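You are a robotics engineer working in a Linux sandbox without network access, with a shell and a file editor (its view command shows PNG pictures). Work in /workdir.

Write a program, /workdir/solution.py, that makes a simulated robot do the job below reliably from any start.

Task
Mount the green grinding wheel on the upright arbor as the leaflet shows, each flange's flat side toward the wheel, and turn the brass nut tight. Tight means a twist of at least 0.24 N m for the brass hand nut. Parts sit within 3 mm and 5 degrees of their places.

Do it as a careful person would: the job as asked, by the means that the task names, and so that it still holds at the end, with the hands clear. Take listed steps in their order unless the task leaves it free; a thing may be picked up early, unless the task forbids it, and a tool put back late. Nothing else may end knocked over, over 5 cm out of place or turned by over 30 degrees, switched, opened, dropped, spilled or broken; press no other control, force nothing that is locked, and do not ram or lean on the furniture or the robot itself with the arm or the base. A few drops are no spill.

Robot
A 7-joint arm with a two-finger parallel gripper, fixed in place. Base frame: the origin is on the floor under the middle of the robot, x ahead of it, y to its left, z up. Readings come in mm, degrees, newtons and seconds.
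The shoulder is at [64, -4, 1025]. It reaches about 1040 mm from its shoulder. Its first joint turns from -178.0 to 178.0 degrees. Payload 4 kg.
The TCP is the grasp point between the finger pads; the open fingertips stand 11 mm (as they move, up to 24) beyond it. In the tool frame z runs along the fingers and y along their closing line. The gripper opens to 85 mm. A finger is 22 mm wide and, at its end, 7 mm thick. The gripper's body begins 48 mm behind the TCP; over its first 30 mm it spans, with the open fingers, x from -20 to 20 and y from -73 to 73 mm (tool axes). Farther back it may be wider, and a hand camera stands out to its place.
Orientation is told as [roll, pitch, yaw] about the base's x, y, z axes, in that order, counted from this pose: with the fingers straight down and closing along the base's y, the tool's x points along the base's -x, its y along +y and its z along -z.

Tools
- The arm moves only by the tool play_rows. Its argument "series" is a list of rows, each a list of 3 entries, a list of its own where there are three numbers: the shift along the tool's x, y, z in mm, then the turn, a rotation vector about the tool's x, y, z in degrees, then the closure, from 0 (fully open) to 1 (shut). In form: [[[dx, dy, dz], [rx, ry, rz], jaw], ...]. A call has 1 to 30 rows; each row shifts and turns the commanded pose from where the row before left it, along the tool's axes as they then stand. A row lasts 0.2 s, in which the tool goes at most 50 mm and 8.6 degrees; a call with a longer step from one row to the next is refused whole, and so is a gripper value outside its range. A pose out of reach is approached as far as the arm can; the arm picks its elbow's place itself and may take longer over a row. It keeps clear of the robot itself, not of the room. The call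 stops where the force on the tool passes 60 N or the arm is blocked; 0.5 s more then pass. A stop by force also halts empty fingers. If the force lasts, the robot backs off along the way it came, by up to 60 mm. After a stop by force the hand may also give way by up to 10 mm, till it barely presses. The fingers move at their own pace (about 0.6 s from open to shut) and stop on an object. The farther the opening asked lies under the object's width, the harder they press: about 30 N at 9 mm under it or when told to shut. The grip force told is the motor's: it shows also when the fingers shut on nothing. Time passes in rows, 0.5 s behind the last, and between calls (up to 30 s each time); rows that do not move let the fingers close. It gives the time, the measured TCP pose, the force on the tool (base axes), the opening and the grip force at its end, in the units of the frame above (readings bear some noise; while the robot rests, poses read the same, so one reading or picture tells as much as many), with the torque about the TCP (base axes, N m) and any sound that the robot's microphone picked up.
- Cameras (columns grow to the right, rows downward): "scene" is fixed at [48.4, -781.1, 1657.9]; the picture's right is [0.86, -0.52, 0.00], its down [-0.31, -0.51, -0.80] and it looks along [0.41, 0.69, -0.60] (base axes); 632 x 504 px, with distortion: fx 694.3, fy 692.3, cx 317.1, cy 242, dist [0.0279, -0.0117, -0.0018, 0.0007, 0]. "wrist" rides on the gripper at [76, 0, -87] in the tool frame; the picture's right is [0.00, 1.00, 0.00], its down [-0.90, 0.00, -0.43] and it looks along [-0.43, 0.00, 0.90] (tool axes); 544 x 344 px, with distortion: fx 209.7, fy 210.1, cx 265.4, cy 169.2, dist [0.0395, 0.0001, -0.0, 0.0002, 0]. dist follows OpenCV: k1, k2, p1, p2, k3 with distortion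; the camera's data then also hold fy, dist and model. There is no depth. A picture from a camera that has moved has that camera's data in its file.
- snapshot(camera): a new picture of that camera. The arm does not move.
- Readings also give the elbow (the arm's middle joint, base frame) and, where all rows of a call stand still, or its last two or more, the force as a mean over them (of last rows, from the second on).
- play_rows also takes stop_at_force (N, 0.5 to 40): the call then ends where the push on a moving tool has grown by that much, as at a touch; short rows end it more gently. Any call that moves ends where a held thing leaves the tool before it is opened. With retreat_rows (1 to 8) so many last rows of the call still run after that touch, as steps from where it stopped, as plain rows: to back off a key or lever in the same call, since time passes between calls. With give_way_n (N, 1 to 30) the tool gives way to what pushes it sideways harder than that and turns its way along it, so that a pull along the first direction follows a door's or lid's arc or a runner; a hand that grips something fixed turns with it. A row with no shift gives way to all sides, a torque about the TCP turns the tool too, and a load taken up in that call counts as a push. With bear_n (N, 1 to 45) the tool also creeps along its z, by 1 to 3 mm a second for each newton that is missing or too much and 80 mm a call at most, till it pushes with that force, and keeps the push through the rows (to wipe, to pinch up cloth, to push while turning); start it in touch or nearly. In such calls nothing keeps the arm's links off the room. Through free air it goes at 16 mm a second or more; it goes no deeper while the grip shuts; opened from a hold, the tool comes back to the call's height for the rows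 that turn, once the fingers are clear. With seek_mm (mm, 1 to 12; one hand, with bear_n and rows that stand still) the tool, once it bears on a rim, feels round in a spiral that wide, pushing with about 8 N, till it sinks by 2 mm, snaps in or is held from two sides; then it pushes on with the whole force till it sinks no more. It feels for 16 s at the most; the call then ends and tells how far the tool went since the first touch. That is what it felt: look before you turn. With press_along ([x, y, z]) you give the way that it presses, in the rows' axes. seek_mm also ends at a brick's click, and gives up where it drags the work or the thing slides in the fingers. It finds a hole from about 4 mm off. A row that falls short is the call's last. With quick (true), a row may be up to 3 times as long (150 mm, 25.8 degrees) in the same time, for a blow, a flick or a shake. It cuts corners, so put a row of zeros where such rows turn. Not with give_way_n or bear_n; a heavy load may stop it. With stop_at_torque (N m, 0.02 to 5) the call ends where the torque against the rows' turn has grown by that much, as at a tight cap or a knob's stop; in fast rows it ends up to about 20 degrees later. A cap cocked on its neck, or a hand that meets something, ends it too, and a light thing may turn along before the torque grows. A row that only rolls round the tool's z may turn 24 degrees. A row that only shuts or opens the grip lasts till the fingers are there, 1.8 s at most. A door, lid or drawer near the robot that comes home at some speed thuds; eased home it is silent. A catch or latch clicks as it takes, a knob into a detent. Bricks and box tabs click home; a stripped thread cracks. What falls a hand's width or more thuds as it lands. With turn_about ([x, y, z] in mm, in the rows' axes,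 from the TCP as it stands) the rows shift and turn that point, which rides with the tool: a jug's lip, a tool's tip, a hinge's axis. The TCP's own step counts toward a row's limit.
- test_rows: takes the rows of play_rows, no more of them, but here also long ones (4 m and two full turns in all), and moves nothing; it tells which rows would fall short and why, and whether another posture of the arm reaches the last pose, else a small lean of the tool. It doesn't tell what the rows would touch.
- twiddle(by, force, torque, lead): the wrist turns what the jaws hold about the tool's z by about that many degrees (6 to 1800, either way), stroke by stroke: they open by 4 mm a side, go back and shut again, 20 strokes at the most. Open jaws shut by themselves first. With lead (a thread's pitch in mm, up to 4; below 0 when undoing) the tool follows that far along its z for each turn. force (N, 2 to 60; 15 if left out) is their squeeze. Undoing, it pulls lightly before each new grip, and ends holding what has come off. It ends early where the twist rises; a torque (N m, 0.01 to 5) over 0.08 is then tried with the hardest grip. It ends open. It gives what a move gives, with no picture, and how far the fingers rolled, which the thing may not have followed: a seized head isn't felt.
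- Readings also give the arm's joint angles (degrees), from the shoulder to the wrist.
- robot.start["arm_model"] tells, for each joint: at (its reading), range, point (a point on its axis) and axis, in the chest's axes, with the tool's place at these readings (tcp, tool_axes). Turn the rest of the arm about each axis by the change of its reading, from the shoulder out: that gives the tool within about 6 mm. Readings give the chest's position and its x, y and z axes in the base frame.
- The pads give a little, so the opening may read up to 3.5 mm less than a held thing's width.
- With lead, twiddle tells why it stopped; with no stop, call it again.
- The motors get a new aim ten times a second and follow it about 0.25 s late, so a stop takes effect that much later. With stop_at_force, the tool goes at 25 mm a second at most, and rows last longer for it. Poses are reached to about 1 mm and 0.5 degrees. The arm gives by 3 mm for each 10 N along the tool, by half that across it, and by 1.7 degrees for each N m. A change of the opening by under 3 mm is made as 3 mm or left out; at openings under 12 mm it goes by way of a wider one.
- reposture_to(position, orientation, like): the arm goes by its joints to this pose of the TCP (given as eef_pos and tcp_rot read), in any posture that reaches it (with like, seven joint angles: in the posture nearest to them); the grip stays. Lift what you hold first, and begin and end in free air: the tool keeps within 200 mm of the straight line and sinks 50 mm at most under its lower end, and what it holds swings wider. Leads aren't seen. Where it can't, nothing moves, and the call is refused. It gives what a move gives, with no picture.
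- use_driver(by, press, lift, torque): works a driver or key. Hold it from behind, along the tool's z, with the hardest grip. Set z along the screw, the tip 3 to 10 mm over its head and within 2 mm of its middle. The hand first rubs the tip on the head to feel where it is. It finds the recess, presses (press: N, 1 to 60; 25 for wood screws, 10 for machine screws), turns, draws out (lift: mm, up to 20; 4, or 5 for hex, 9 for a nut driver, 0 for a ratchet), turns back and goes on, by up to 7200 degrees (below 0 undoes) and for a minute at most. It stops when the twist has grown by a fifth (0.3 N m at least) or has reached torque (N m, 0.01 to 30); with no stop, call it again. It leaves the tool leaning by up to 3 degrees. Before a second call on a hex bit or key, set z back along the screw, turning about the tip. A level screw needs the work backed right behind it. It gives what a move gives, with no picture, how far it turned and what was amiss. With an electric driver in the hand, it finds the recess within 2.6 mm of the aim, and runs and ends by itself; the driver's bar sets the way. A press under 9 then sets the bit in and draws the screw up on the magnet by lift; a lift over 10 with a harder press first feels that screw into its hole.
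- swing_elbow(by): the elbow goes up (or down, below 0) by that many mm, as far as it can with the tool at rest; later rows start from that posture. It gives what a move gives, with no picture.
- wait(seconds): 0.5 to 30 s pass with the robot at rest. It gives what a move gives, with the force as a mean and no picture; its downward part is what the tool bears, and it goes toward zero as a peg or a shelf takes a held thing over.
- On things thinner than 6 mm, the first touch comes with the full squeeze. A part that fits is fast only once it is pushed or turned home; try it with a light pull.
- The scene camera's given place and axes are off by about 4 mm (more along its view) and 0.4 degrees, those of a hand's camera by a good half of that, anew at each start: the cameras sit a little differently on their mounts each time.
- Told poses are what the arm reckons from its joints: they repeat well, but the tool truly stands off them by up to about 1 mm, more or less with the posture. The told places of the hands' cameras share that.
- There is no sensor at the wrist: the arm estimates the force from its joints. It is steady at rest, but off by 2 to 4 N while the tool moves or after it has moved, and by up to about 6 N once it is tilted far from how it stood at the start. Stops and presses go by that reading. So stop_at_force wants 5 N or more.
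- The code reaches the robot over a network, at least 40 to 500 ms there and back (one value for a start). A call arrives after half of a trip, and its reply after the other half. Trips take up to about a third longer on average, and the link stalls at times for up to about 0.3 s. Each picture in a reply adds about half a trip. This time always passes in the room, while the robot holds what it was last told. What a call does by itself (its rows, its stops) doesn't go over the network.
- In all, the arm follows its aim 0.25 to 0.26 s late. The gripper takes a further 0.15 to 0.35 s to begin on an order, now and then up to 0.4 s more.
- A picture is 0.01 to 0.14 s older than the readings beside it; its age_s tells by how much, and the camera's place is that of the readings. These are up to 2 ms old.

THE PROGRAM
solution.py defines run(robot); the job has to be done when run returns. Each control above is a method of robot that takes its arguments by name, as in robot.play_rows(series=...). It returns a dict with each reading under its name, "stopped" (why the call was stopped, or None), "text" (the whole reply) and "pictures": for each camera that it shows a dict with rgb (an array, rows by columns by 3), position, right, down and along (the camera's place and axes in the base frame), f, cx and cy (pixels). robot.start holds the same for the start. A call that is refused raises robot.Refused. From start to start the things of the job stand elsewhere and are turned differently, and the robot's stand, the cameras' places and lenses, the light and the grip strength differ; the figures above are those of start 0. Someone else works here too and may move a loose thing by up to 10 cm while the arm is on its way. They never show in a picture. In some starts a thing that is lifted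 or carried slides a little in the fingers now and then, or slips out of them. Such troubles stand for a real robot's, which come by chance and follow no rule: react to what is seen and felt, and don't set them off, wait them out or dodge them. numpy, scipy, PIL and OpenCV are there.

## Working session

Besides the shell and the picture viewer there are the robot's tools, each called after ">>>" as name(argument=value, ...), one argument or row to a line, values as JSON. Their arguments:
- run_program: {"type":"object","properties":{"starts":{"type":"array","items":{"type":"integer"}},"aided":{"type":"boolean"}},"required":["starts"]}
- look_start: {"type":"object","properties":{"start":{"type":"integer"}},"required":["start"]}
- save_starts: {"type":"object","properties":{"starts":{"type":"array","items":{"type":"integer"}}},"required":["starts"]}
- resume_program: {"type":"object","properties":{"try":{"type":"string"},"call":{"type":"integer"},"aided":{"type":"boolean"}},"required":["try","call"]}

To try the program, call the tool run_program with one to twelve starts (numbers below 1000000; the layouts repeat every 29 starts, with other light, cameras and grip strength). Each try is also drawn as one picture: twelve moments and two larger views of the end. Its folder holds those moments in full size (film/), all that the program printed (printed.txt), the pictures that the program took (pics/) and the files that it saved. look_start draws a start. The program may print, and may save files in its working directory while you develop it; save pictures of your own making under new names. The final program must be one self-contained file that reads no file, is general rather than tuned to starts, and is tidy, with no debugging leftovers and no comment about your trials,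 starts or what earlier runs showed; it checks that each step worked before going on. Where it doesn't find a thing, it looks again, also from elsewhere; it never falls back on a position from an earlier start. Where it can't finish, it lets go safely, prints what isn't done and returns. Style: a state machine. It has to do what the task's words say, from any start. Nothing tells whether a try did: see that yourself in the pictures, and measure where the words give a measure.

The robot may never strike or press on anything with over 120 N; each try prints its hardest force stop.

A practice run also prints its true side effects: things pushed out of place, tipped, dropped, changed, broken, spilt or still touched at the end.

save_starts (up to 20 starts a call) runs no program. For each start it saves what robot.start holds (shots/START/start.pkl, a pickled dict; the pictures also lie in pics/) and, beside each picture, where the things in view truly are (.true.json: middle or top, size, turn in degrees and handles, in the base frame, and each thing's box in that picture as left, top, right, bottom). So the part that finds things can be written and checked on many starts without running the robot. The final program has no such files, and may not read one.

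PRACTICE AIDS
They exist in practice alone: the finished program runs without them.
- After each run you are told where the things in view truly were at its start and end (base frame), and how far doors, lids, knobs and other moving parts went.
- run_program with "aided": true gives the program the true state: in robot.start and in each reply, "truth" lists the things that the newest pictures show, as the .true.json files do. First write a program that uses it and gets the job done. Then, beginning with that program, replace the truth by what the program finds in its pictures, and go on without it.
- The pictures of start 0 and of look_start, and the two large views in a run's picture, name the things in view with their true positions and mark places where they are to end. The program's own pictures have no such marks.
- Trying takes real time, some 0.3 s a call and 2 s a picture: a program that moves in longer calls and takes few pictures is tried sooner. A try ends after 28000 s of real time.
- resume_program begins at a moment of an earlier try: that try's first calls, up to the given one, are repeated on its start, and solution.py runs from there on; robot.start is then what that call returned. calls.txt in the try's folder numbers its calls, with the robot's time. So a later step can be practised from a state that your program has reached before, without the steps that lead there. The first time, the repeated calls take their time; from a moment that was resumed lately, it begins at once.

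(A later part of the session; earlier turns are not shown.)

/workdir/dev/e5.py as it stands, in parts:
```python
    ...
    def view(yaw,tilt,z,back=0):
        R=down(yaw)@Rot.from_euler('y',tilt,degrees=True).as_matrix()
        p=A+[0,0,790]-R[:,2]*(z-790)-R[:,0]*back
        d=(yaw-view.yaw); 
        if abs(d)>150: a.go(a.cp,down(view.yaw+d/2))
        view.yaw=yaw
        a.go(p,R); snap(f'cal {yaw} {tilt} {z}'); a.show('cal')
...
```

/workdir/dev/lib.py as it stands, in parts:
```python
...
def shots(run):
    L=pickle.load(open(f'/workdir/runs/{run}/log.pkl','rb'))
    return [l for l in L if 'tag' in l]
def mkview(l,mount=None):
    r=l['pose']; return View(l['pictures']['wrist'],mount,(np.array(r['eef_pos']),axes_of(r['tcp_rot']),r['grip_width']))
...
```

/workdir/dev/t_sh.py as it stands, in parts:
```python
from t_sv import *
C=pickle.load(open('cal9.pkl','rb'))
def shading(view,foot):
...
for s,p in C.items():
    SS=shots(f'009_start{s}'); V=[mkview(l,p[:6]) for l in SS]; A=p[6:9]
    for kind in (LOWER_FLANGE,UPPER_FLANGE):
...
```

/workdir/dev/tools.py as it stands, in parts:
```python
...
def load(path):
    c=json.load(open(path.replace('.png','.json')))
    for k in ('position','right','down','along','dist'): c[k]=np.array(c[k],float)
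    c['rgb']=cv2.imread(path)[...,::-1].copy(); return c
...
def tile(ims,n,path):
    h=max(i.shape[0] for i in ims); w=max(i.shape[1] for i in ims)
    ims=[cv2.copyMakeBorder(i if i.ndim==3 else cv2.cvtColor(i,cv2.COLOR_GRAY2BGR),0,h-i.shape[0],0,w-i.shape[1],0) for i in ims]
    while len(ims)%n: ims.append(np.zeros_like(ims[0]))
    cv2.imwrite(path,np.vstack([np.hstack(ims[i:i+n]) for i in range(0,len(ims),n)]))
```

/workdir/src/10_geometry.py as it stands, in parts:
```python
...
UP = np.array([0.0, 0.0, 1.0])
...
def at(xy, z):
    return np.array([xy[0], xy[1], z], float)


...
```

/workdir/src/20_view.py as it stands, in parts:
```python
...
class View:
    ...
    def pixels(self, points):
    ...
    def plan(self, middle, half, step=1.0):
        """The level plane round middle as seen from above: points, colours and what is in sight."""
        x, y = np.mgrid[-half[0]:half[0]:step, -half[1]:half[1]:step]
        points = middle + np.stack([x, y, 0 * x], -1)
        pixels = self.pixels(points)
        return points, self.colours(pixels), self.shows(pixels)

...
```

```bash
cd /workdir; cat > tr.sh <<'E'
#!/bin/bash
# tr.sh RUN [from] [to] : compact trace
sed -e 's/play_rows/P/; s/stop_at_force/SF/; s/, / /g; s/ J\[[^]]*\]//' runs/$1/trace.txt | sed -n "${2:-1},${3:-\$}p" | cut -c1-${W:-190}
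E
chmod +x tr.sh; ./tr.sh 010_start0 | grep -v snap | sed -n 8,125p; grep '#' runs/010_start1/trace.txt
```

```text
    truth green grinding wheel [669.0 -155.0 780.0] tilt 0
    truth paper blotter [585.0 10.0 758.0] tilt 0
    truth wheel flange [580.0 -75.0 747.0] tilt 0
    truth brass hand nut [565.0 172.0 748.0] tilt 0
    truth round wooden prop [669.0 -155.0 755.0] tilt 0
    truth blotter rest [585.0 55.0 751.0] tilt 0
5 P 5  t18.6 p[718.3 63.1 895.8] r[0.2 -19.9 -90.0] F[0.0 -0.1 -0.6] w85.2 g0.0 
7 P 12  t21.8 p[717.4 23.5 905.7] r[-0.1 -0.1 179.8] F[0.5 -0.1 0.8] w85.2 g0.0 
9 P 12  t25.0 p[717.6 63.9 897.8] r[-0.1 20.2 89.9] F[0.7 0.0 -0.1] w85.2 g0.1 
11 P 6  t27.1 p[718.6 -15.6 898.5] r[0.1 -20.1 90.4] F[0.2 -0.6 -0.9] w85.2 g0.0 
# cal [-0.44 -0.95 0.40 -0.11 0.45 -0.03] [734.12 27.88 740.47] 0.09 0.83
# STATE survey
13 P 1  t28.8 p[718.3 -15.6 907.0] r[0.1 -20.0 90.3] F[0.0 -0.4 -1.7] w85.2 g0.0 
14 P 5  t30.4 p[644.0 -112.0 1040.6] r[-0.1 -0.1 90.0] F[1.4 -0.2 -0.5] w85.2 g0.0 
16 P 12  t33.4 p[624.9 57.7 1030.1] r[0.4 -0.1 179.8] F[0.2 -1.6 -0.8] w85.2 g0.1 
18 P 12  t36.5 p[643.6 198.1 1040.7] r[-0.1 0.1 -89.6] F[0.4 -0.1 -0.2] w85.2 g0.0 
# stock (<blotter [583.88 7.65 757.47] q0.93> <blotter [583.76 97.74 757.30] q0.89> <lower flange [689.31 210.62 738.84] q0.79> <bush [722.74 147.39 739.21] q0.78> <wheel [668.63 -156.83 768
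# STATE approach
# yaw 98.50
20 P 22  t53.2 p[689.4 210.8 906.3] r[-0.1 -0.3 98.3] F[0.1 -1.2 0.3] w62.0 g0.1 
# high <lower flange [689.73 211.44 738.74] q0.78>
22 P 3 {'SF': 10} t58.7 p[689.6 211.4 786.0] r[0.2 0.0 98.4] F[1.5 0.0 -1.1] w62.0 g0.1 
# low <lower flange [689.59 211.57 739.36] q0.71> free <lower flange [689.65 211.41 739.52] q0.73>
# both <lower flange [689.64 211.44 739.46] q0.73>
24 P 1 {'SF': 10} t60.5 p[689.5 211.5 762.2] r[0.2 0.0 98.4] F[0.5 -0.3 0.0] w62.0 g0.1 
25 P 1  t61.3 p[690.0 212.5 764.2] r[-0.3 0.0 98.8] F[0.2 -0.2 0.0] w62.0 g0.1 
26 P 1  t62.0 p[689.3 210.1 762.1] r[-0.2 0.0 98.3] F[0.6 -0.4 -0.6] w62.0 g0.0 
27 P 1  t62.9 p[689.6 210.9 762.8] r[0.2 -0.3 98.8] F[0.8 -0.1 -0.3] w62.0 g0.1 
28 P 1  t63.8 p[689.8 212.1 763.8] r[0.1 0.4 98.2] F[-0.1 -0.3 -0.9] w62.0 g0.0 
29 P 1  t64.6 p[689.8 212.0 762.9] r[-0.2 0.0 98.8] F[-0.7 -0.3 -0.9] w62.0 g0.1 
30 P 1  t65.3 p[689.1 210.9 762.9] r[0.2 -0.3 98.2] F[-0.8 -0.8 -1.3] w62.0 g0.1 
# down <lower flange [689.68 211.76 739.95] q0.76>
32 P 2  t66.8 p[689.8 210.7 763.1] r[0.2 -0.3 98.2] F[-0.8 -0.9 -1.3] w48.5 g24.0 {'mean force': [-0.99 -0.84 -1.04]}
# held [-0.64 -0.00 23.65]
33 P 8  t68.2 p[689.2 210.6 829.9] r[0.2 -0.3 98.2] F[0.1 -0.5 -0.1] w40.0 g0.0 {'stopped': 'stopped in row 4: the held thing left the tool; the commanded pose is now the measured one' 'stop
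# STATE mount
34 P 7  t70.1 p[733.8 27.2 907.8] r[0.0 -0.3 90.3] F[0.8 0.7 -0.9] w40.0 g0.1 
35 P 2  t71.2 p[733.8 27.4 885.5] r[0.3 0.2 89.8] F[1.0 0.1 0.0] w40.0 g0.2 
36 P 1  t72.0 p[734.8 27.0 887.4] r[-0.5 0.0 89.8] F[0.4 0.7 -1.1] w40.0 g0.1 
37 P 1  t73.5 p[734.5 28.0 886.9] r[0.2 0.2 90.3] F[0.3 0.1 -1.7] w40.0 g0.0 
38 P 1  t74.2 p[734.0 27.2 886.8] r[0.0 -0.2 89.8] F[0.1 0.1 -1.6] w40.0 g0.0 
    truth wheel flange [685.0 214.0 746.0] tilt 180
# held0 ([0.88 0.01 -0.36 1.07] 0.13)
# arbor [0.34 -0.13 -0.30] 0.85 <lower flange [733.99 27.03 863.52] q0.13>
40 P 1  t75.1 p[734.5 27.9 883.3] r[0.0 -0.2 89.8] F[0.0 -0.5 -1.5] w40.0 g0.2 
41 P 1  t75.9 p[734.5 28.1 884.3] r[0.3 0.3 90.3] F[0.3 -0.6 -1.1] w40.0 g0.0 
42 P 1  t76.8 p[734.4 28.1 884.5] r[-0.4 0.1 89.8] F[-0.4 -0.8 -0.6] w40.0 g0.1 
43 P 1  t77.5 p[734.4 27.6 883.8] r[0.1 -0.1 90.1] F[-0.4 -0.6 -0.9] w40.0 g0.0 
44 P 1  t78.3 p[734.8 28.3 884.9] r[0.0 -0.1 90.1] F[-1.0 -0.2 -0.7] w40.0 g0.0 
45 P 1  t79.0 p[734.4 27.8 884.4] r[0.0 -0.1 90.1] F[-0.6 -0.2 0.0] w40.0 g0.0 
46 P 8 {'SF': 8} t82.6 p[734.3 28.1 809.7] r[0.1 -0.1 90.1] F[0.1 -0.3 -1.1] w40.0 g0.0 
# foot [-0.21 0.13 -4.05]
48 P 2  t84.0 p[734.2 27.9 811.0] r[0.1 -0.1 89.6] F[0.1 -0.2 -1.4] w62.0 g0.0 {'mean force': [0.07 -0.2 -1.35]}
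49 P 4  t85.4 p[734.4 27.9 906.3] r[-0.1 0.2 89.6] F[-0.4 -0.8 -0.8] w62.0 g0.0 
# mounted <lower flange [735.01 27.04 790.50] q0.25> [0.55 -0.72 0.04]
# STATE approach
# yaw 80.84
51 P 4  t87.1 p[582.6 7.9 907.9] r[0.0 -0.2 81.2] F[-0.6 -0.2 -0.1] w66.0 g0.2 
# high <blotter [584.56 8.10 757.19] q0.96>
53 P 3 {'SF': 10} t92.6 p[585.0 6.7 784.5] r[0.1 0.1 80.6] F[0.4 0.2 1.3] w66.0 g0.0 
# low <blotter [584.43 8.71 757.58] q0.90> free <blotter [584.41 8.23 758.13] q0.87>
# both <blotter [584.41 8.31 757.99] q0.87>
55 P 1  t93.6 p[584.7 8.5 785.0] r[0.1 0.1 81.1] F[0.1 -0.2 0.8] w66.0 g0.1 
56 P 1 {'SF': 10} t94.5 p[584.3 8.1 775.2] r[0.1 0.1 80.6] F[0.8 0.2 0.5] w66.0 g0.1 
# down <blotter [584.28 8.54 757.60] q0.90>
58 P 2  t96.0 p[584.2 8.1 775.3] r[0.1 0.1 80.6] F[0.8 0.2 0.7] w53.2 g0.6 {'mean force': [0.8 0.16 0.61]}
# held [-0.28 -0.00 17.31]
59 P 7  t98.1 p[584.5 8.5 907.8] r[0.0 0.1 80.6] F[-0.5 -0.5 0.9] w53.2 g0.5 
# STATE mount
60 P 6  t100.1 p[734.1 28.3 907.0] r[-0.1 -0.1 90.1] F[1.5 0.4 0.1] w53.2 g0.7 
61 P 2  t101.0 p[734.0 27.1 879.4] r[0.0 -0.1 90.1] F[0.5 0.1 0.3] w53.2 g1.3 
62 P 1  t101.8 p[734.0 27.0 880.8] r[-0.1 -0.1 90.1] F[0.4 0.1 -0.1] w53.2 g0.6 
63 P 1  t102.8 p[734.3 28.0 879.5] r[0.1 0.3 89.7] F[0.2 -0.1 -0.9] w53.2 g1.1 
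64 P 1  t103.7 p[733.9 27.8 881.6] r[-0.3 -0.2 90.3] F[0.1 -0.4 -0.7] w53.2 g0.8 
65 P 1  t104.4 p[733.9 27.3 880.2] r[0.4 0.0 89.7] F[0.3 -0.1 -0.3] w53.2 g1.2 
66 P 1  t105.2 p[734.1 27.9 880.5] r[0.0 0.2 90.3] F[0.2 -0.2 0.2] w53.2 g0.6 
67 P 1  t105.9 p[734.0 27.7 880.5] r[-0.3 -0.2 89.8] F[0.2 -0.2 -0.3] w53.2 g0.7 
    truth paper blotter [734.0 30.0 864.0] tilt 1
# held0 ([-0.07 0.65 0.50 -0.68] 0.86)
# arbor [0.23 0.11 -0.20] 0.97 <blotter [733.44 28.11 862.69] q0.86>
69 P 1  t106.8 p[734.6 27.6 877.8] r[0.0 0.2 89.8] F[-0.4 -0.1 -0.2] w53.2 g0.6 
70 P 1  t107.5 p[736.0 27.1 879.1] r[0.4 0.0 90.3] F[0.1 -0.2 -0.5] w53.2 g0.8 
71 P 1  t108.3 p[734.9 28.4 879.2] r[-0.3 -0.2 89.8] F[-0.2 -0.7 -0.2] w53.2 g0.8 
72 P 1  t109.0 p[734.5 27.4 877.7] r[0.0 0.2 90.3] F[-0.2 -0.8 -0.1] w53.2 g0.8 
73 P 1  t109.8 p[735.7 27.4 879.1] r[0.0 0.2 89.8] F[-0.4 -1.0 -0.2] w53.2 g1.0 
74 P 1  t110.6 p[733.9 27.7 878.0] r[0.2 -0.3 89.9] F[-0.6 -0.6 -0.3] w53.2 g0.5 
75 P 6 {'SF': 8} t113.3 p[735.3 27.4 825.6] r[0.0 -0.1 90.2] F[0.5 -0.1 0.7] w53.2 g1.2 
# foot [0.29 -0.22 4.72]
    truth paper blotter [735.0 29.0 809.0] tilt 1
77 P 2  t114.7 p[735.3 27.5 825.6] r[0.0 -0.1 90.2] F[0.6 -0.1 0.8] w66.0 g0.0 {'mean force': [0.57 -0.09 0.73]}
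78 P 3  t115.9 p[735.3 27.3 906.6] r[0.0 0.0 90.2] F[1.0 0.7 -1.6] w66.0 g0.2 
    truth paper blotter [736.0 29.0 790.0] tilt 0
# mounted <blotter [735.28 27.61 803.42] q0.25> [0.93 -0.38 0.35]
# STATE approach
# yaw 92.54
80 P 3  t117.3 p[722.8 147.4 906.3] r[-0.3 0.4 92.2] F[-0.4 -1.0 -0.7] w43.2 g0.1 
# high <bush [723.40 148.29 738.35] q0.84>
82 P 3 {'SF': 10} t122.4 p[722.8 149.8 796.3] r[0.3 -0.2 92.8] F[-0.4 -0.3 0.7] w43.2 g0.0 
# low <bush [723.44 147.91 738.54] q0.81> free <bush [723.40 148.48 737.63] q0.83>
# both <bush [723.40 148.37 737.84] q0.82>
84 P 1  t123.3 p[723.9 147.3 796.7] r[0.3 -0.2 92.8] F[-0.3 0.0 0.8] w43.2 g0.0 
85 P 1  t124.1 p[723.4 148.8 796.6] r[-0.1 0.1 92.2] F[0.3 -0.5 0.2] w43.2 g0.0 
86 P 1  t124.8 p[723.5 149.0 795.7] r[-0.1 0.1 92.8] F[0.4 -0.8 0.1] w43.2 g0.1 
87 P 1  t125.6 p[723.0 148.0 796.8] r[-0.1 0.0 92.2] F[0.1 -0.7 0.5] w43.2 g0.1 
88 P 1  t126.3 p[723.3 148.4 795.9] r[-0.1 0.1 92.8] F[0.2 -0.6 0.3] w43.2 g0.0 
89 P 1 {'SF': 10} t128.1 p[723.8 148.9 766.6] r[-0.1 0.0 92.8] F[1.8 0.1 0.6] w43.2 g0.1 
# down <bush [723.55 148.54 738.03] q0.73>
91 P 2  t129.6 p[723.3 148.5 766.4] r[0.1 -0.1 92.5] F[1.3 -0.2 0.0] w30.0 g24.9 {'mean force': [1.45 -0.19 0.13]}
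# held [0.18 -0.00 28.56]
92 P 8  t131.7 p[724.0 147.8 907.6] r[0.1 -0.1 92.5] F[0.5 -0.7 -1.3] w30.0 g23.9 
# STATE mount
93 P 5  t133.3 p[734.0 27.9 906.9] r[0.2 -0.2 90.1] F[0.0 1.0 0.6] w30.0 g24.5 
94 P 1  t134.0 p[734.3 28.6 890.9] r[-0.3 0.2 90.1] F[0.5 0.7 0.2] w30.0 g24.0 
95 P 1  t134.8 p[734.0 27.3 891.5] r[0.2 0.0 89.5] F[1.2 0.8 -0.5] w30.0 g24.1 
96 P 1  t135.5 p[734.2 28.3 891.6] r[-0.1 -0.5 90.1] F[0.7 0.6 -0.1] w30.0 g23.9 
97 P 1  t136.3 p[734.2 28.6 891.8] r[-0.3 0.2 90.1] F[0.4 0.8 -0.6] w30.0 g23.5 
98 P 1  t137.0 p[733.9 27.5 891.1] r[0.2 -0.1 90.0] F[0.6 0.8 -0.3] w30.0 g23.5 
99 P 1  t137.9 p[734.2 28.3 891.6] r[0.2 0.0 90.1] F[1.3 0.5 -0.4] w30.0 g23.9 
# STATE find_arbor
# cal [2.01 0.85 -1.18 0.13 -0.46 0.66] [587.16 78.51 741.27] -0.83 0.82
# STATE survey
# stock (<blotter [438.55 57.37 757.61] q0.64> <blotter [430.60 147.13 757.49] q0.61> <wheel [500.89 -83.87 768.28] q0.60> <bush [583.39 -45.89 739.52] q0.57> <upper flange [557.19 329.30 739.64] q0.55> <nut [505.46 148.45 739.89] q0.54> <nut [774.43 -42.03 741.29] q0.52>)
# STATE approach
```

```bash
cd /workdir; ./tr.sh 010_start0 | grep -v snap | sed -n '126,150p' | grep -v 'P 1  '; echo; ./tr.sh 010_start2 | grep -v snap | grep -v 'P 1  ' | sed -n '18,120p' | grep -v 'STATE\|high\|# low'
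```

```text
    truth reducing bush [734.0 29.0 880.0] tilt 0
# held0 ([0.48 -0.26 -0.25 1.02] 0.18)
# arbor [0.27 0.26 0.01] 0.97 <bush [734.36 27.63 863.28] q0.18>
103 P 6 {'SF': 8} t142.5 p[734.6 28.6 829.1] r[-0.1 0.1 89.5] F[3.5 -1.5 0.9] w30.0 g23.5 
# foot [0.51 -0.26 -3.08]
    truth reducing bush [735.0 30.0 817.0] tilt 0
105 P 2  t143.9 p[733.7 29.4 829.0] r[-0.1 0.1 89.5] F[0.3 -0.1 0.0] w43.2 g0.1 {'mean force': [1.16 -0.51 0.21]}
106 P 3  t145.1 p[733.7 29.2 907.4] r[-0.2 0.1 89.5] F[-0.1 -0.5 -0.1] w43.2 g0.1 
    truth reducing bush [735.0 30.0 800.0] tilt 0
# mounted <bush [734.53 27.93 803.79] q0.36> [0.13 -0.21 -0.08]
# STATE approach

# cal [-0.67 3.57 0.14 -0.07 0.13 0.04] [583.60 80.02 740.71] -0.23 0.81
14 P 4  t20.6 p[494.5 -60.1 1041.0] r[-0.3 -0.2 89.8] F[-0.8 2.8 0.1] w85.0 g0.1 
16 P 12  t23.8 p[472.7 110.2 1029.5] r[0.1 -0.5 -180.0] F[0.0 0.5 -0.1] w85.0 g0.1 
18 P 12  t27.0 p[493.4 249.5 1041.6] r[0.2 -0.2 -90.0] F[-1.4 0.5 -0.3] w85.0 g0.0 
# stock (<blotter [411.55 13.92 758.06] q0.91> <blotter [445.37 97.29 757.94] q0.88> <bush [608.66 180.60 738.54] q0.79> <wheel [543.07 -141.10 769.35] q0.78> <lower flange [472.24 293.80 73
# yaw 115.48
20 P 20  t44.0 p[472.5 293.8 907.7] r[-0.1 -0.2 115.5] F[-1.2 1.3 -0.3] w61.9 g0.0 
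22 P 3 {'SF': 10} t49.7 p[471.5 295.1 785.6] r[-0.1 -0.3 115.6] F[-1.1 1.3 -0.1] w61.9 g0.1 
# both <lower flange [471.99 294.52 739.87] q0.69>
27 P 1 {'SF': 10} t53.9 p[471.5 294.0 763.0] r[0.0 -0.2 115.2] F[-0.9 2.1 -0.4] w61.9 g0.1 
# down <lower flange [472.00 294.78 740.00] q0.74>
33 P 2  t58.8 p[472.0 294.5 763.0] r[0.2 0.0 115.3] F[0.2 1.5 -0.3] w50.0 g20.4 {'mean force': [0.18 1.66 -0.39]}
# held [-0.03 -0.00 23.13]
34 P 8  t61.0 p[471.8 294.3 907.7] r[0.2 0.0 115.3] F[-0.4 1.7 -2.3] w50.0 g21.0 
35 P 9  t63.7 p[583.6 80.1 906.8] r[-0.1 0.1 90.2] F[0.5 2.5 -1.2] w50.0 g21.4 
36 P 2  t64.7 p[583.2 80.1 885.8] r[-0.1 0.1 89.8] F[-0.2 2.6 -0.9] w50.0 g21.1 
    truth wheel flange [584.0 78.0 870.0] tilt 180
# held0 ([1.26 0.92 -0.53 0.65] 0.77)
# arbor [-0.10 0.24 -0.06] 0.87 <lower flange [582.31 78.83 863.20] q0.77>
42 P 8 {'SF': 8} t71.8 p[584.1 81.9 812.8] r[0.0 0.1 89.8] F[-2.2 2.9 3.9] w50.0 g20.8 
# foot [-0.32 0.38 -0.51]
    truth wheel flange [585.0 80.0 796.0] tilt 180
44 P 2  t73.8 p[584.1 81.9 812.8] r[0.0 0.1 89.8] F[-1.5 2.7 1.1] w62.3 g0.1 {'mean force': [-1.43 2.8 1.07]}
45 P 4  t75.2 p[583.7 82.3 905.5] r[0.3 0.3 89.8] F[-0.1 0.9 -0.4] w62.3 g0.2 
# mounted <lower flange [583.21 80.63 790.28] q0.70> [-0.28 0.37 -0.43]
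# yaw 82.27
47 P 5  t77.2 p[412.2 13.1 906.3] r[-0.2 -0.2 82.5] F[0.2 2.0 0.2] w66.5 g0.1 
49 P 3 {'SF': 10} t82.8 p[411.6 14.2 786.8] r[0.2 0.1 82.1] F[0.2 1.6 1.0] w66.5 g0.1 
# both <blotter [412.17 14.43 758.23] q0.89>
51 P 1 {'SF': 10} t84.0 p[411.3 14.0 775.6] r[0.2 0.1 82.0] F[-0.4 1.3 0.7] w66.5 g0.1 
# down <blotter [412.12 14.45 757.87] q0.88>
56 P 2  t88.1 p[412.6 14.8 775.9] r[0.1 0.1 82.1] F[0.0 1.5 0.4] w53.5 g0.0 {'mean force': [0.05 1.52 0.38]}
# held [0.40 0.00 17.67]
57 P 7  t90.1 p[412.7 14.3 907.9] r[0.0 0.1 82.1] F[-0.8 1.7 -0.7] w53.5 g0.0 
58 P 7  t92.2 p[584.2 80.3 906.5] r[0.3 -0.3 89.7] F[-1.0 1.4 0.2] w53.5 g0.2 
59 P 2  t93.2 p[582.9 79.8 881.4] r[-0.1 0.2 90.3] F[0.1 1.9 1.4] w53.5 g0.0 
# held0 ([0.30 -0.01 0.00 1.45] 0.26)
# arbor [-0.03 0.53 -0.24] 0.95 <blotter [584.08 79.96 863.42] q0.26>
70 P 6 {'SF': 8} t103.7 p[583.4 81.2 823.6] r[0.0 0.1 89.8] F[-0.1 1.1 -1.0] w53.5 g0.1 
# foot [-0.16 -0.08 2.62]
72 P 2  t105.2 p[583.5 81.3 823.5] r[0.0 0.2 89.8] F[-0.2 1.0 -1.1] w66.5 g0.0 {'mean force': [-0.24 0.98 -1.06]}
73 P 3  t106.6 p[583.2 81.3 908.2] r[0.0 0.2 89.8] F[-1.5 0.5 -0.3] w66.5 g0.1 
# mounted <blotter [584.88 81.50 802.41] q0.55> [1.32 0.96 -0.89]
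# yaw 298.22
75 P 28  t113.3 p[608.5 180.0 907.8] r[0.2 -0.1 -61.7] F[-1.1 1.4 -0.5] w43.8 g0.0 
77 P 3 {'SF': 10} t118.6 p[608.9 180.7 794.9] r[-0.1 0.3 -61.8] F[-1.0 1.9 1.0] w43.8 g0.1 
# both <bush [609.57 180.36 737.54] q0.70>
80 P 1 {'SF': 10} t121.6 p[608.9 180.8 766.3] r[-0.4 0.0 -61.8] F[-0.8 0.6 -0.3] w43.8 g0.0 
# down <bush [609.87 179.81 737.09] q0.61>
88 P 2  t128.3 p[609.8 180.5 766.8] r[0.1 0.3 -61.9] F[-0.5 1.4 0.0] w30.4 g18.6 {'mean force': [-0.51 1.4 0.05]}
# held [-0.16 -0.00 29.26]
89 P 8  t130.5 p[609.6 180.5 907.4] r[0.1 0.3 -61.9] F[0.1 0.6 -1.8] w30.4 g17.9 
90 P 28  t136.7 p[583.1 79.3 907.1] r[-0.3 0.2 90.1] F[-0.5 2.0 0.8] w30.4 g18.8 
    truth reducing bush [584.0 80.0 875.0] tilt 0
# held0 ([-2.96 1.23 0.36 -1.34] 0.76)
# arbor [-0.19 0.38 -0.13] 0.92 <bush [583.13 82.68 862.77] q0.76>
105 P 7 {'SF': 8} t150.9 p[584.9 78.8 831.3] r[0.1 -0.5 90.1] F[-2.3 4.7 2.0] w30.4 g18.2 
# foot [0.20 1.78 -2.40]
    truth reducing bush [585.0 79.0 813.0] tilt 1
107 P 2  t152.7 p[584.9 77.5 830.2] r[-0.3 -0.2 90.1] F[0.1 1.6 -0.6] w43.8 g0.1 {'mean force': [-0.21 2.39 0.07]}
108 P 3  t153.9 p[584.3 77.4 908.1] r[-0.2 -0.2 90.1] F[-0.1 1.2 -0.5] w43.8 g0.1 
# mounted <bush [583.71 80.35 803.68] q0.56> [0.30 -0.05 -0.42]
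```

```bash
cd /workdir/dev; cat >> lib.py <<'E'
def dump(run):
    d=pickle.load(open(f'/workdir/runs/{run}/log.pkl','rb')); return {l['tag']:l for l in d['log']},d['keep']
def zoom(view,centre,half=60,k=5,gamma=.7):
    o=np.round(view.pixels(np.asarray(centre,float))-half).astype(int)
    return cv2.warpAffine((np.clip(view.rgb[...,::-1],0,255)/255)**gamma*255,np.array([[k,0,-o[0]*k],[0,k,-o[1]*k]],float),(2*half*k,2*half*k),flags=cv2.INTER_CUBIC).clip(0,255).astype(np.uint8)
E
grep -n 'snap' ../runs/010_start2/trace.txt | tr '\n' ' '; python3 - <<'E'
from lib import *
L,K=dump('010_start2'); m=K['cal'][0]
ims=[]
tags=sorted(L)
for t in tags[-6:]:
    v=mkview(L[t],m); r=L[t]['pose']; p=np.array(r['eef_pos'])
    c=p-UP*20 if t not in (tags[-6],tags[-5],tags[-1]) else at(p,750 if t!=tags[-1] else 820)
    im=zoom(v,c,40,5,.55); cv2.putText(im,str(t),(3,15),0,.5,(0,255,255)); ims.append(im)
tile(ims,3,'/workdir/pics/bush.png')
E
```

```text
5:4 snap wrist 16:6 snap wrist 18:8 snap wrist 20:10 snap wrist 22:12 snap wrist 27:15 snap wrist 29:17 snap wrist 31:19 snap wrist 36:21 snap wrist 39:23 snap wrist 50:32 snap wrist 58:37 snap wrist 68:43 snap wrist 72:46 snap wrist 77:48 snap wrist 80:50 snap wrist 87:55 snap wrist 98:63 snap wrist 109:71 snap wrist 112:74 snap wrist 117:76 snap wrist 120:78 snap wrist 131:87 snap wrist 145:98 snap wrist 157:106 snap wrist 161:109 snap wrist 
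```

View /workdir/pics/bush.png

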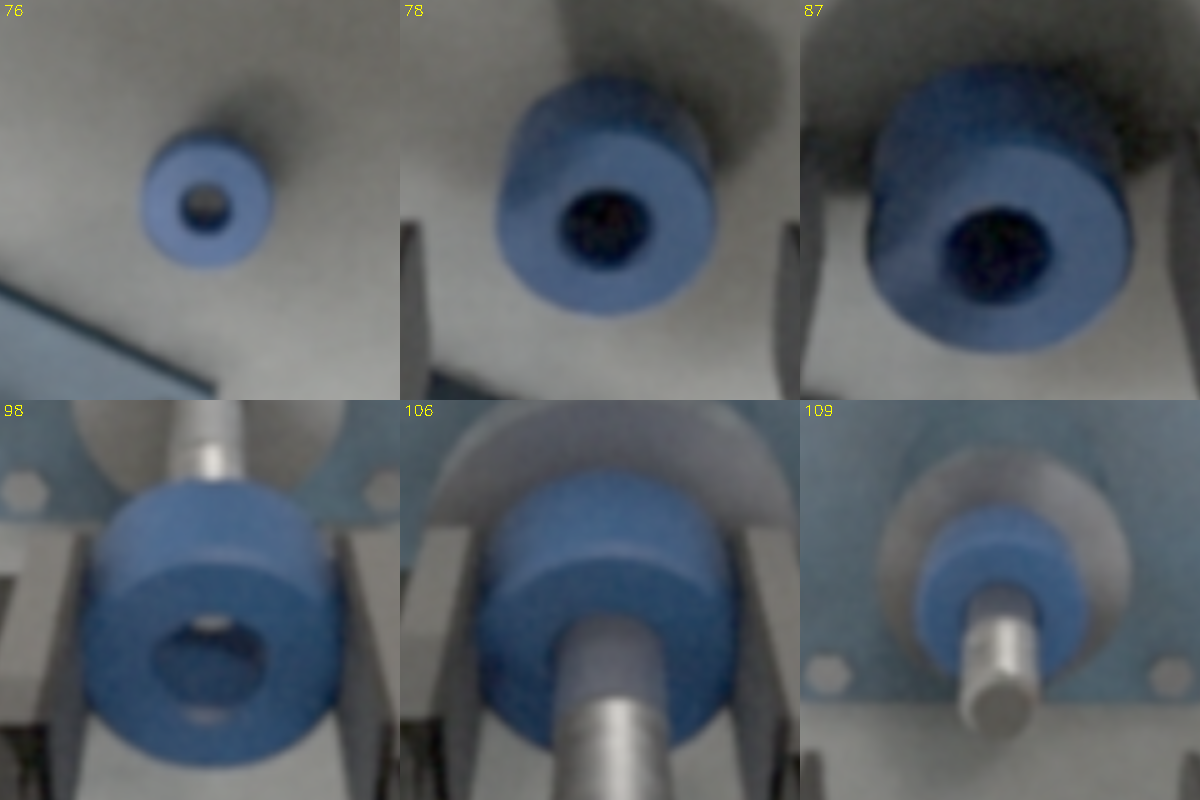

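```bash
cd /workdir; sed -n 52,57p runs/010_start2/calls.txt | cut -c1-150; cat > solution.py <<'E'
def run(robot):
    def g(w):
        r=robot.play_rows(series=[[[0,0,0],[0,0,0],1-w/85]]*2); return r['grip_width'],r['grip_force']
    for w in (53,52.5,52,51.5,51,50):
        g(60); print(w,g(w),[ (lambda r:(r['grip_width'],r['grip_force']))(robot.wait(seconds=.5)) for _ in range(2)])
    robot.snapshot(camera='wrist')
    g(60)
    robot.play_rows(series=[[[0,0,-30],[0,0,0],.3]]*2)
E
```

```text
52 84.9 s play_rows
53 85.7 s play_rows
54 86.5 s play_rows
55 86.6 s snapshot
56 88.1 s play_rows
57 90.1 s play_rows
```

>>> resume_program(
  try="010_start2",
  call=54,
)

```text
start 2: the program ran to its end; ended at 120 s after 27 calls; force stops 0; side effects: none; picture: runs/011_start2/film.png
truly, at the start (base frame, mm): wheel flange middle [473.0, 294.0, 746.0], turned -92.0 degrees; paper blotter middle [447.0, 97.0, 758.0], turned -112.0 degrees; reducing bush middle [610.0, 181.0, 749.0], turned -165.0 degrees; green grinding wheel middle [546.0, -141.0, 780.0], turned -87.0 degrees; paper blotter middle [414.0, 13.0, 758.0], turned -112.0 degrees; wheel flange middle [485.0, 225.0, 747.0], turned -90.0 degrees; brass hand nut middle [666.0, 269.0, 748.0], turned -36.0 degrees; blotter rest middle [430.0, 55.0, 751.0], turned -112.0 degrees; round wooden prop middle [546.0, -141.0, 755.0], turned -87.0 degrees; arbor leaflet middle [824.0, 25.0, 873.0], turned -96.0 degrees; orange scrap tray middle [520.0, -275.0, 755.0], turned 0.0 degrees
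truly, at the end (base frame, mm): wheel flange middle [585.0, 80.0, 796.0], turned -118.0 degrees; paper blotter middle [447.0, 97.0, 758.0], turned -112.0 degrees; reducing bush middle [610.0, 181.0, 749.0], turned -165.0 degrees; green grinding wheel middle [546.0, -141.0, 780.0], turned -87.0 degrees; paper blotter middle [413.0, 14.0, 758.0], turned -113.0 degrees; wheel flange middle [485.0, 225.0, 747.0], turned -90.0 degrees; brass hand nut middle [666.0, 269.0, 748.0], turned -36.0 degrees; blotter rest middle [430.0, 55.0, 751.0], turned -112.0 degrees; round wooden prop middle [546.0, -141.0, 755.0], turned -87.0 degrees; orange scrap tray middle [520.0, -275.0, 755.0], turned 0.0 degrees; arbor leaflet middle [824.0, 25.0, 873.0], turned -96.0 degrees
53 (53.5, 0.0) [(53.5, 0.1), (53.5, 0.1)]
52.5 (52.5, 0.1) [(52.5, 0.0), (52.5, 0.1)]
52 (52.5, 0.0) [(52.5, 0.1), (52.5, 0.1)]
51.5 (52.1, 1.8) [(52.1, 1.5), (52.1, 1.7)]
51 (52.1, 2.1) [(52.1, 2.2), (52.1, 2.2)]
50 (52.1, 17.9) [(52.1, 18.0), (52.1, 17.5)]
```

```bash
cd /workdir; python3 - <<'E'
import json,glob,collections
S=collections.defaultdict(dict)
for s in range(29):
    for f in glob.glob(f'shots/{s}/pics/*.true.json'):
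        for t in json.load(open(f))['things']:
            if any(k in t['name'] for k in('wheel','blotter','bush','hand nut','prop')): S[t['name']].setdefault(tuple(t['size']),set()).add(s)
for k,v in S.items(): print(k,{a:sorted(b) if len(b)<12 else len(b) for a,b in v.items()})
E
grep -h "play_rows 2 .*mean force" runs/010_start[02]/trace.txt | grep -o 'w[0-9.]* g[0-9.]*' | tr '\n' ';'
```

```text
wheel flange {(50.0, 50.0, 13.0): 28}
paper blotter {(54.0, 54.0, 1.0): 28}
reducing bush {(31.0, 31.0, 19.0): 28}
green grinding wheel {(100.0, 100.0, 20.0): 28}
brass hand nut {(35.0, 35.0, 17.0): 28}
blotter rest {(160.0, 44.0, 22.0): 18}
round wooden prop {(58.0, 58.0, 30.0): 14}
w48.5 g24.0;w62.0 g0.0;w53.2 g0.6;w66.0 g0.0;w30.0 g24.9;w43.2 g0.1;w50.0 g20.4;w62.3 g0.1;w53.5 g0.0;w66.5 g0.0;w30.4 g18.6;w43.8 g0.1;
```

```bash
cd /workdir/dev; python3 - <<'E'
from lib import *
C=pickle.load(open('cal9.pkl','rb')); ims=[]
for s,p in C.items():
    SS=shots(f'009_start{s}'); A=p[6:9]
    acc=None
    for l in (SS[3],SS[-1],SS[0]):
        v=mkview(l,p[:6]); P,rgb,sh=v.plan(A+[-100,50,0],(400,650),3.)
        if acc is None: acc=np.zeros_like(rgb)
        use=sh if l is not SS[0] else sh&(P[...,1]>A[1]-100)
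        acc[use]=rgb[use]
    im=np.ascontiguousarray(((np.clip(acc[::-1,::-1,::-1],0,255)/255)**.6*255).astype(np.uint8))
    for dy in range(-600,701,100): cv2.putText(im,str(dy//100),(int((700-dy)/3)-4,12),0,.4,(0,255,255))
    cv2.putText(im,f'{s} {A[0]:.0f} {A[1]:.0f}',(3,260),0,.5,(0,255,255)); ims.append(im)
tile(ims,2,'/workdir/pics/plan.png')
E
```

```text
(no output)
```

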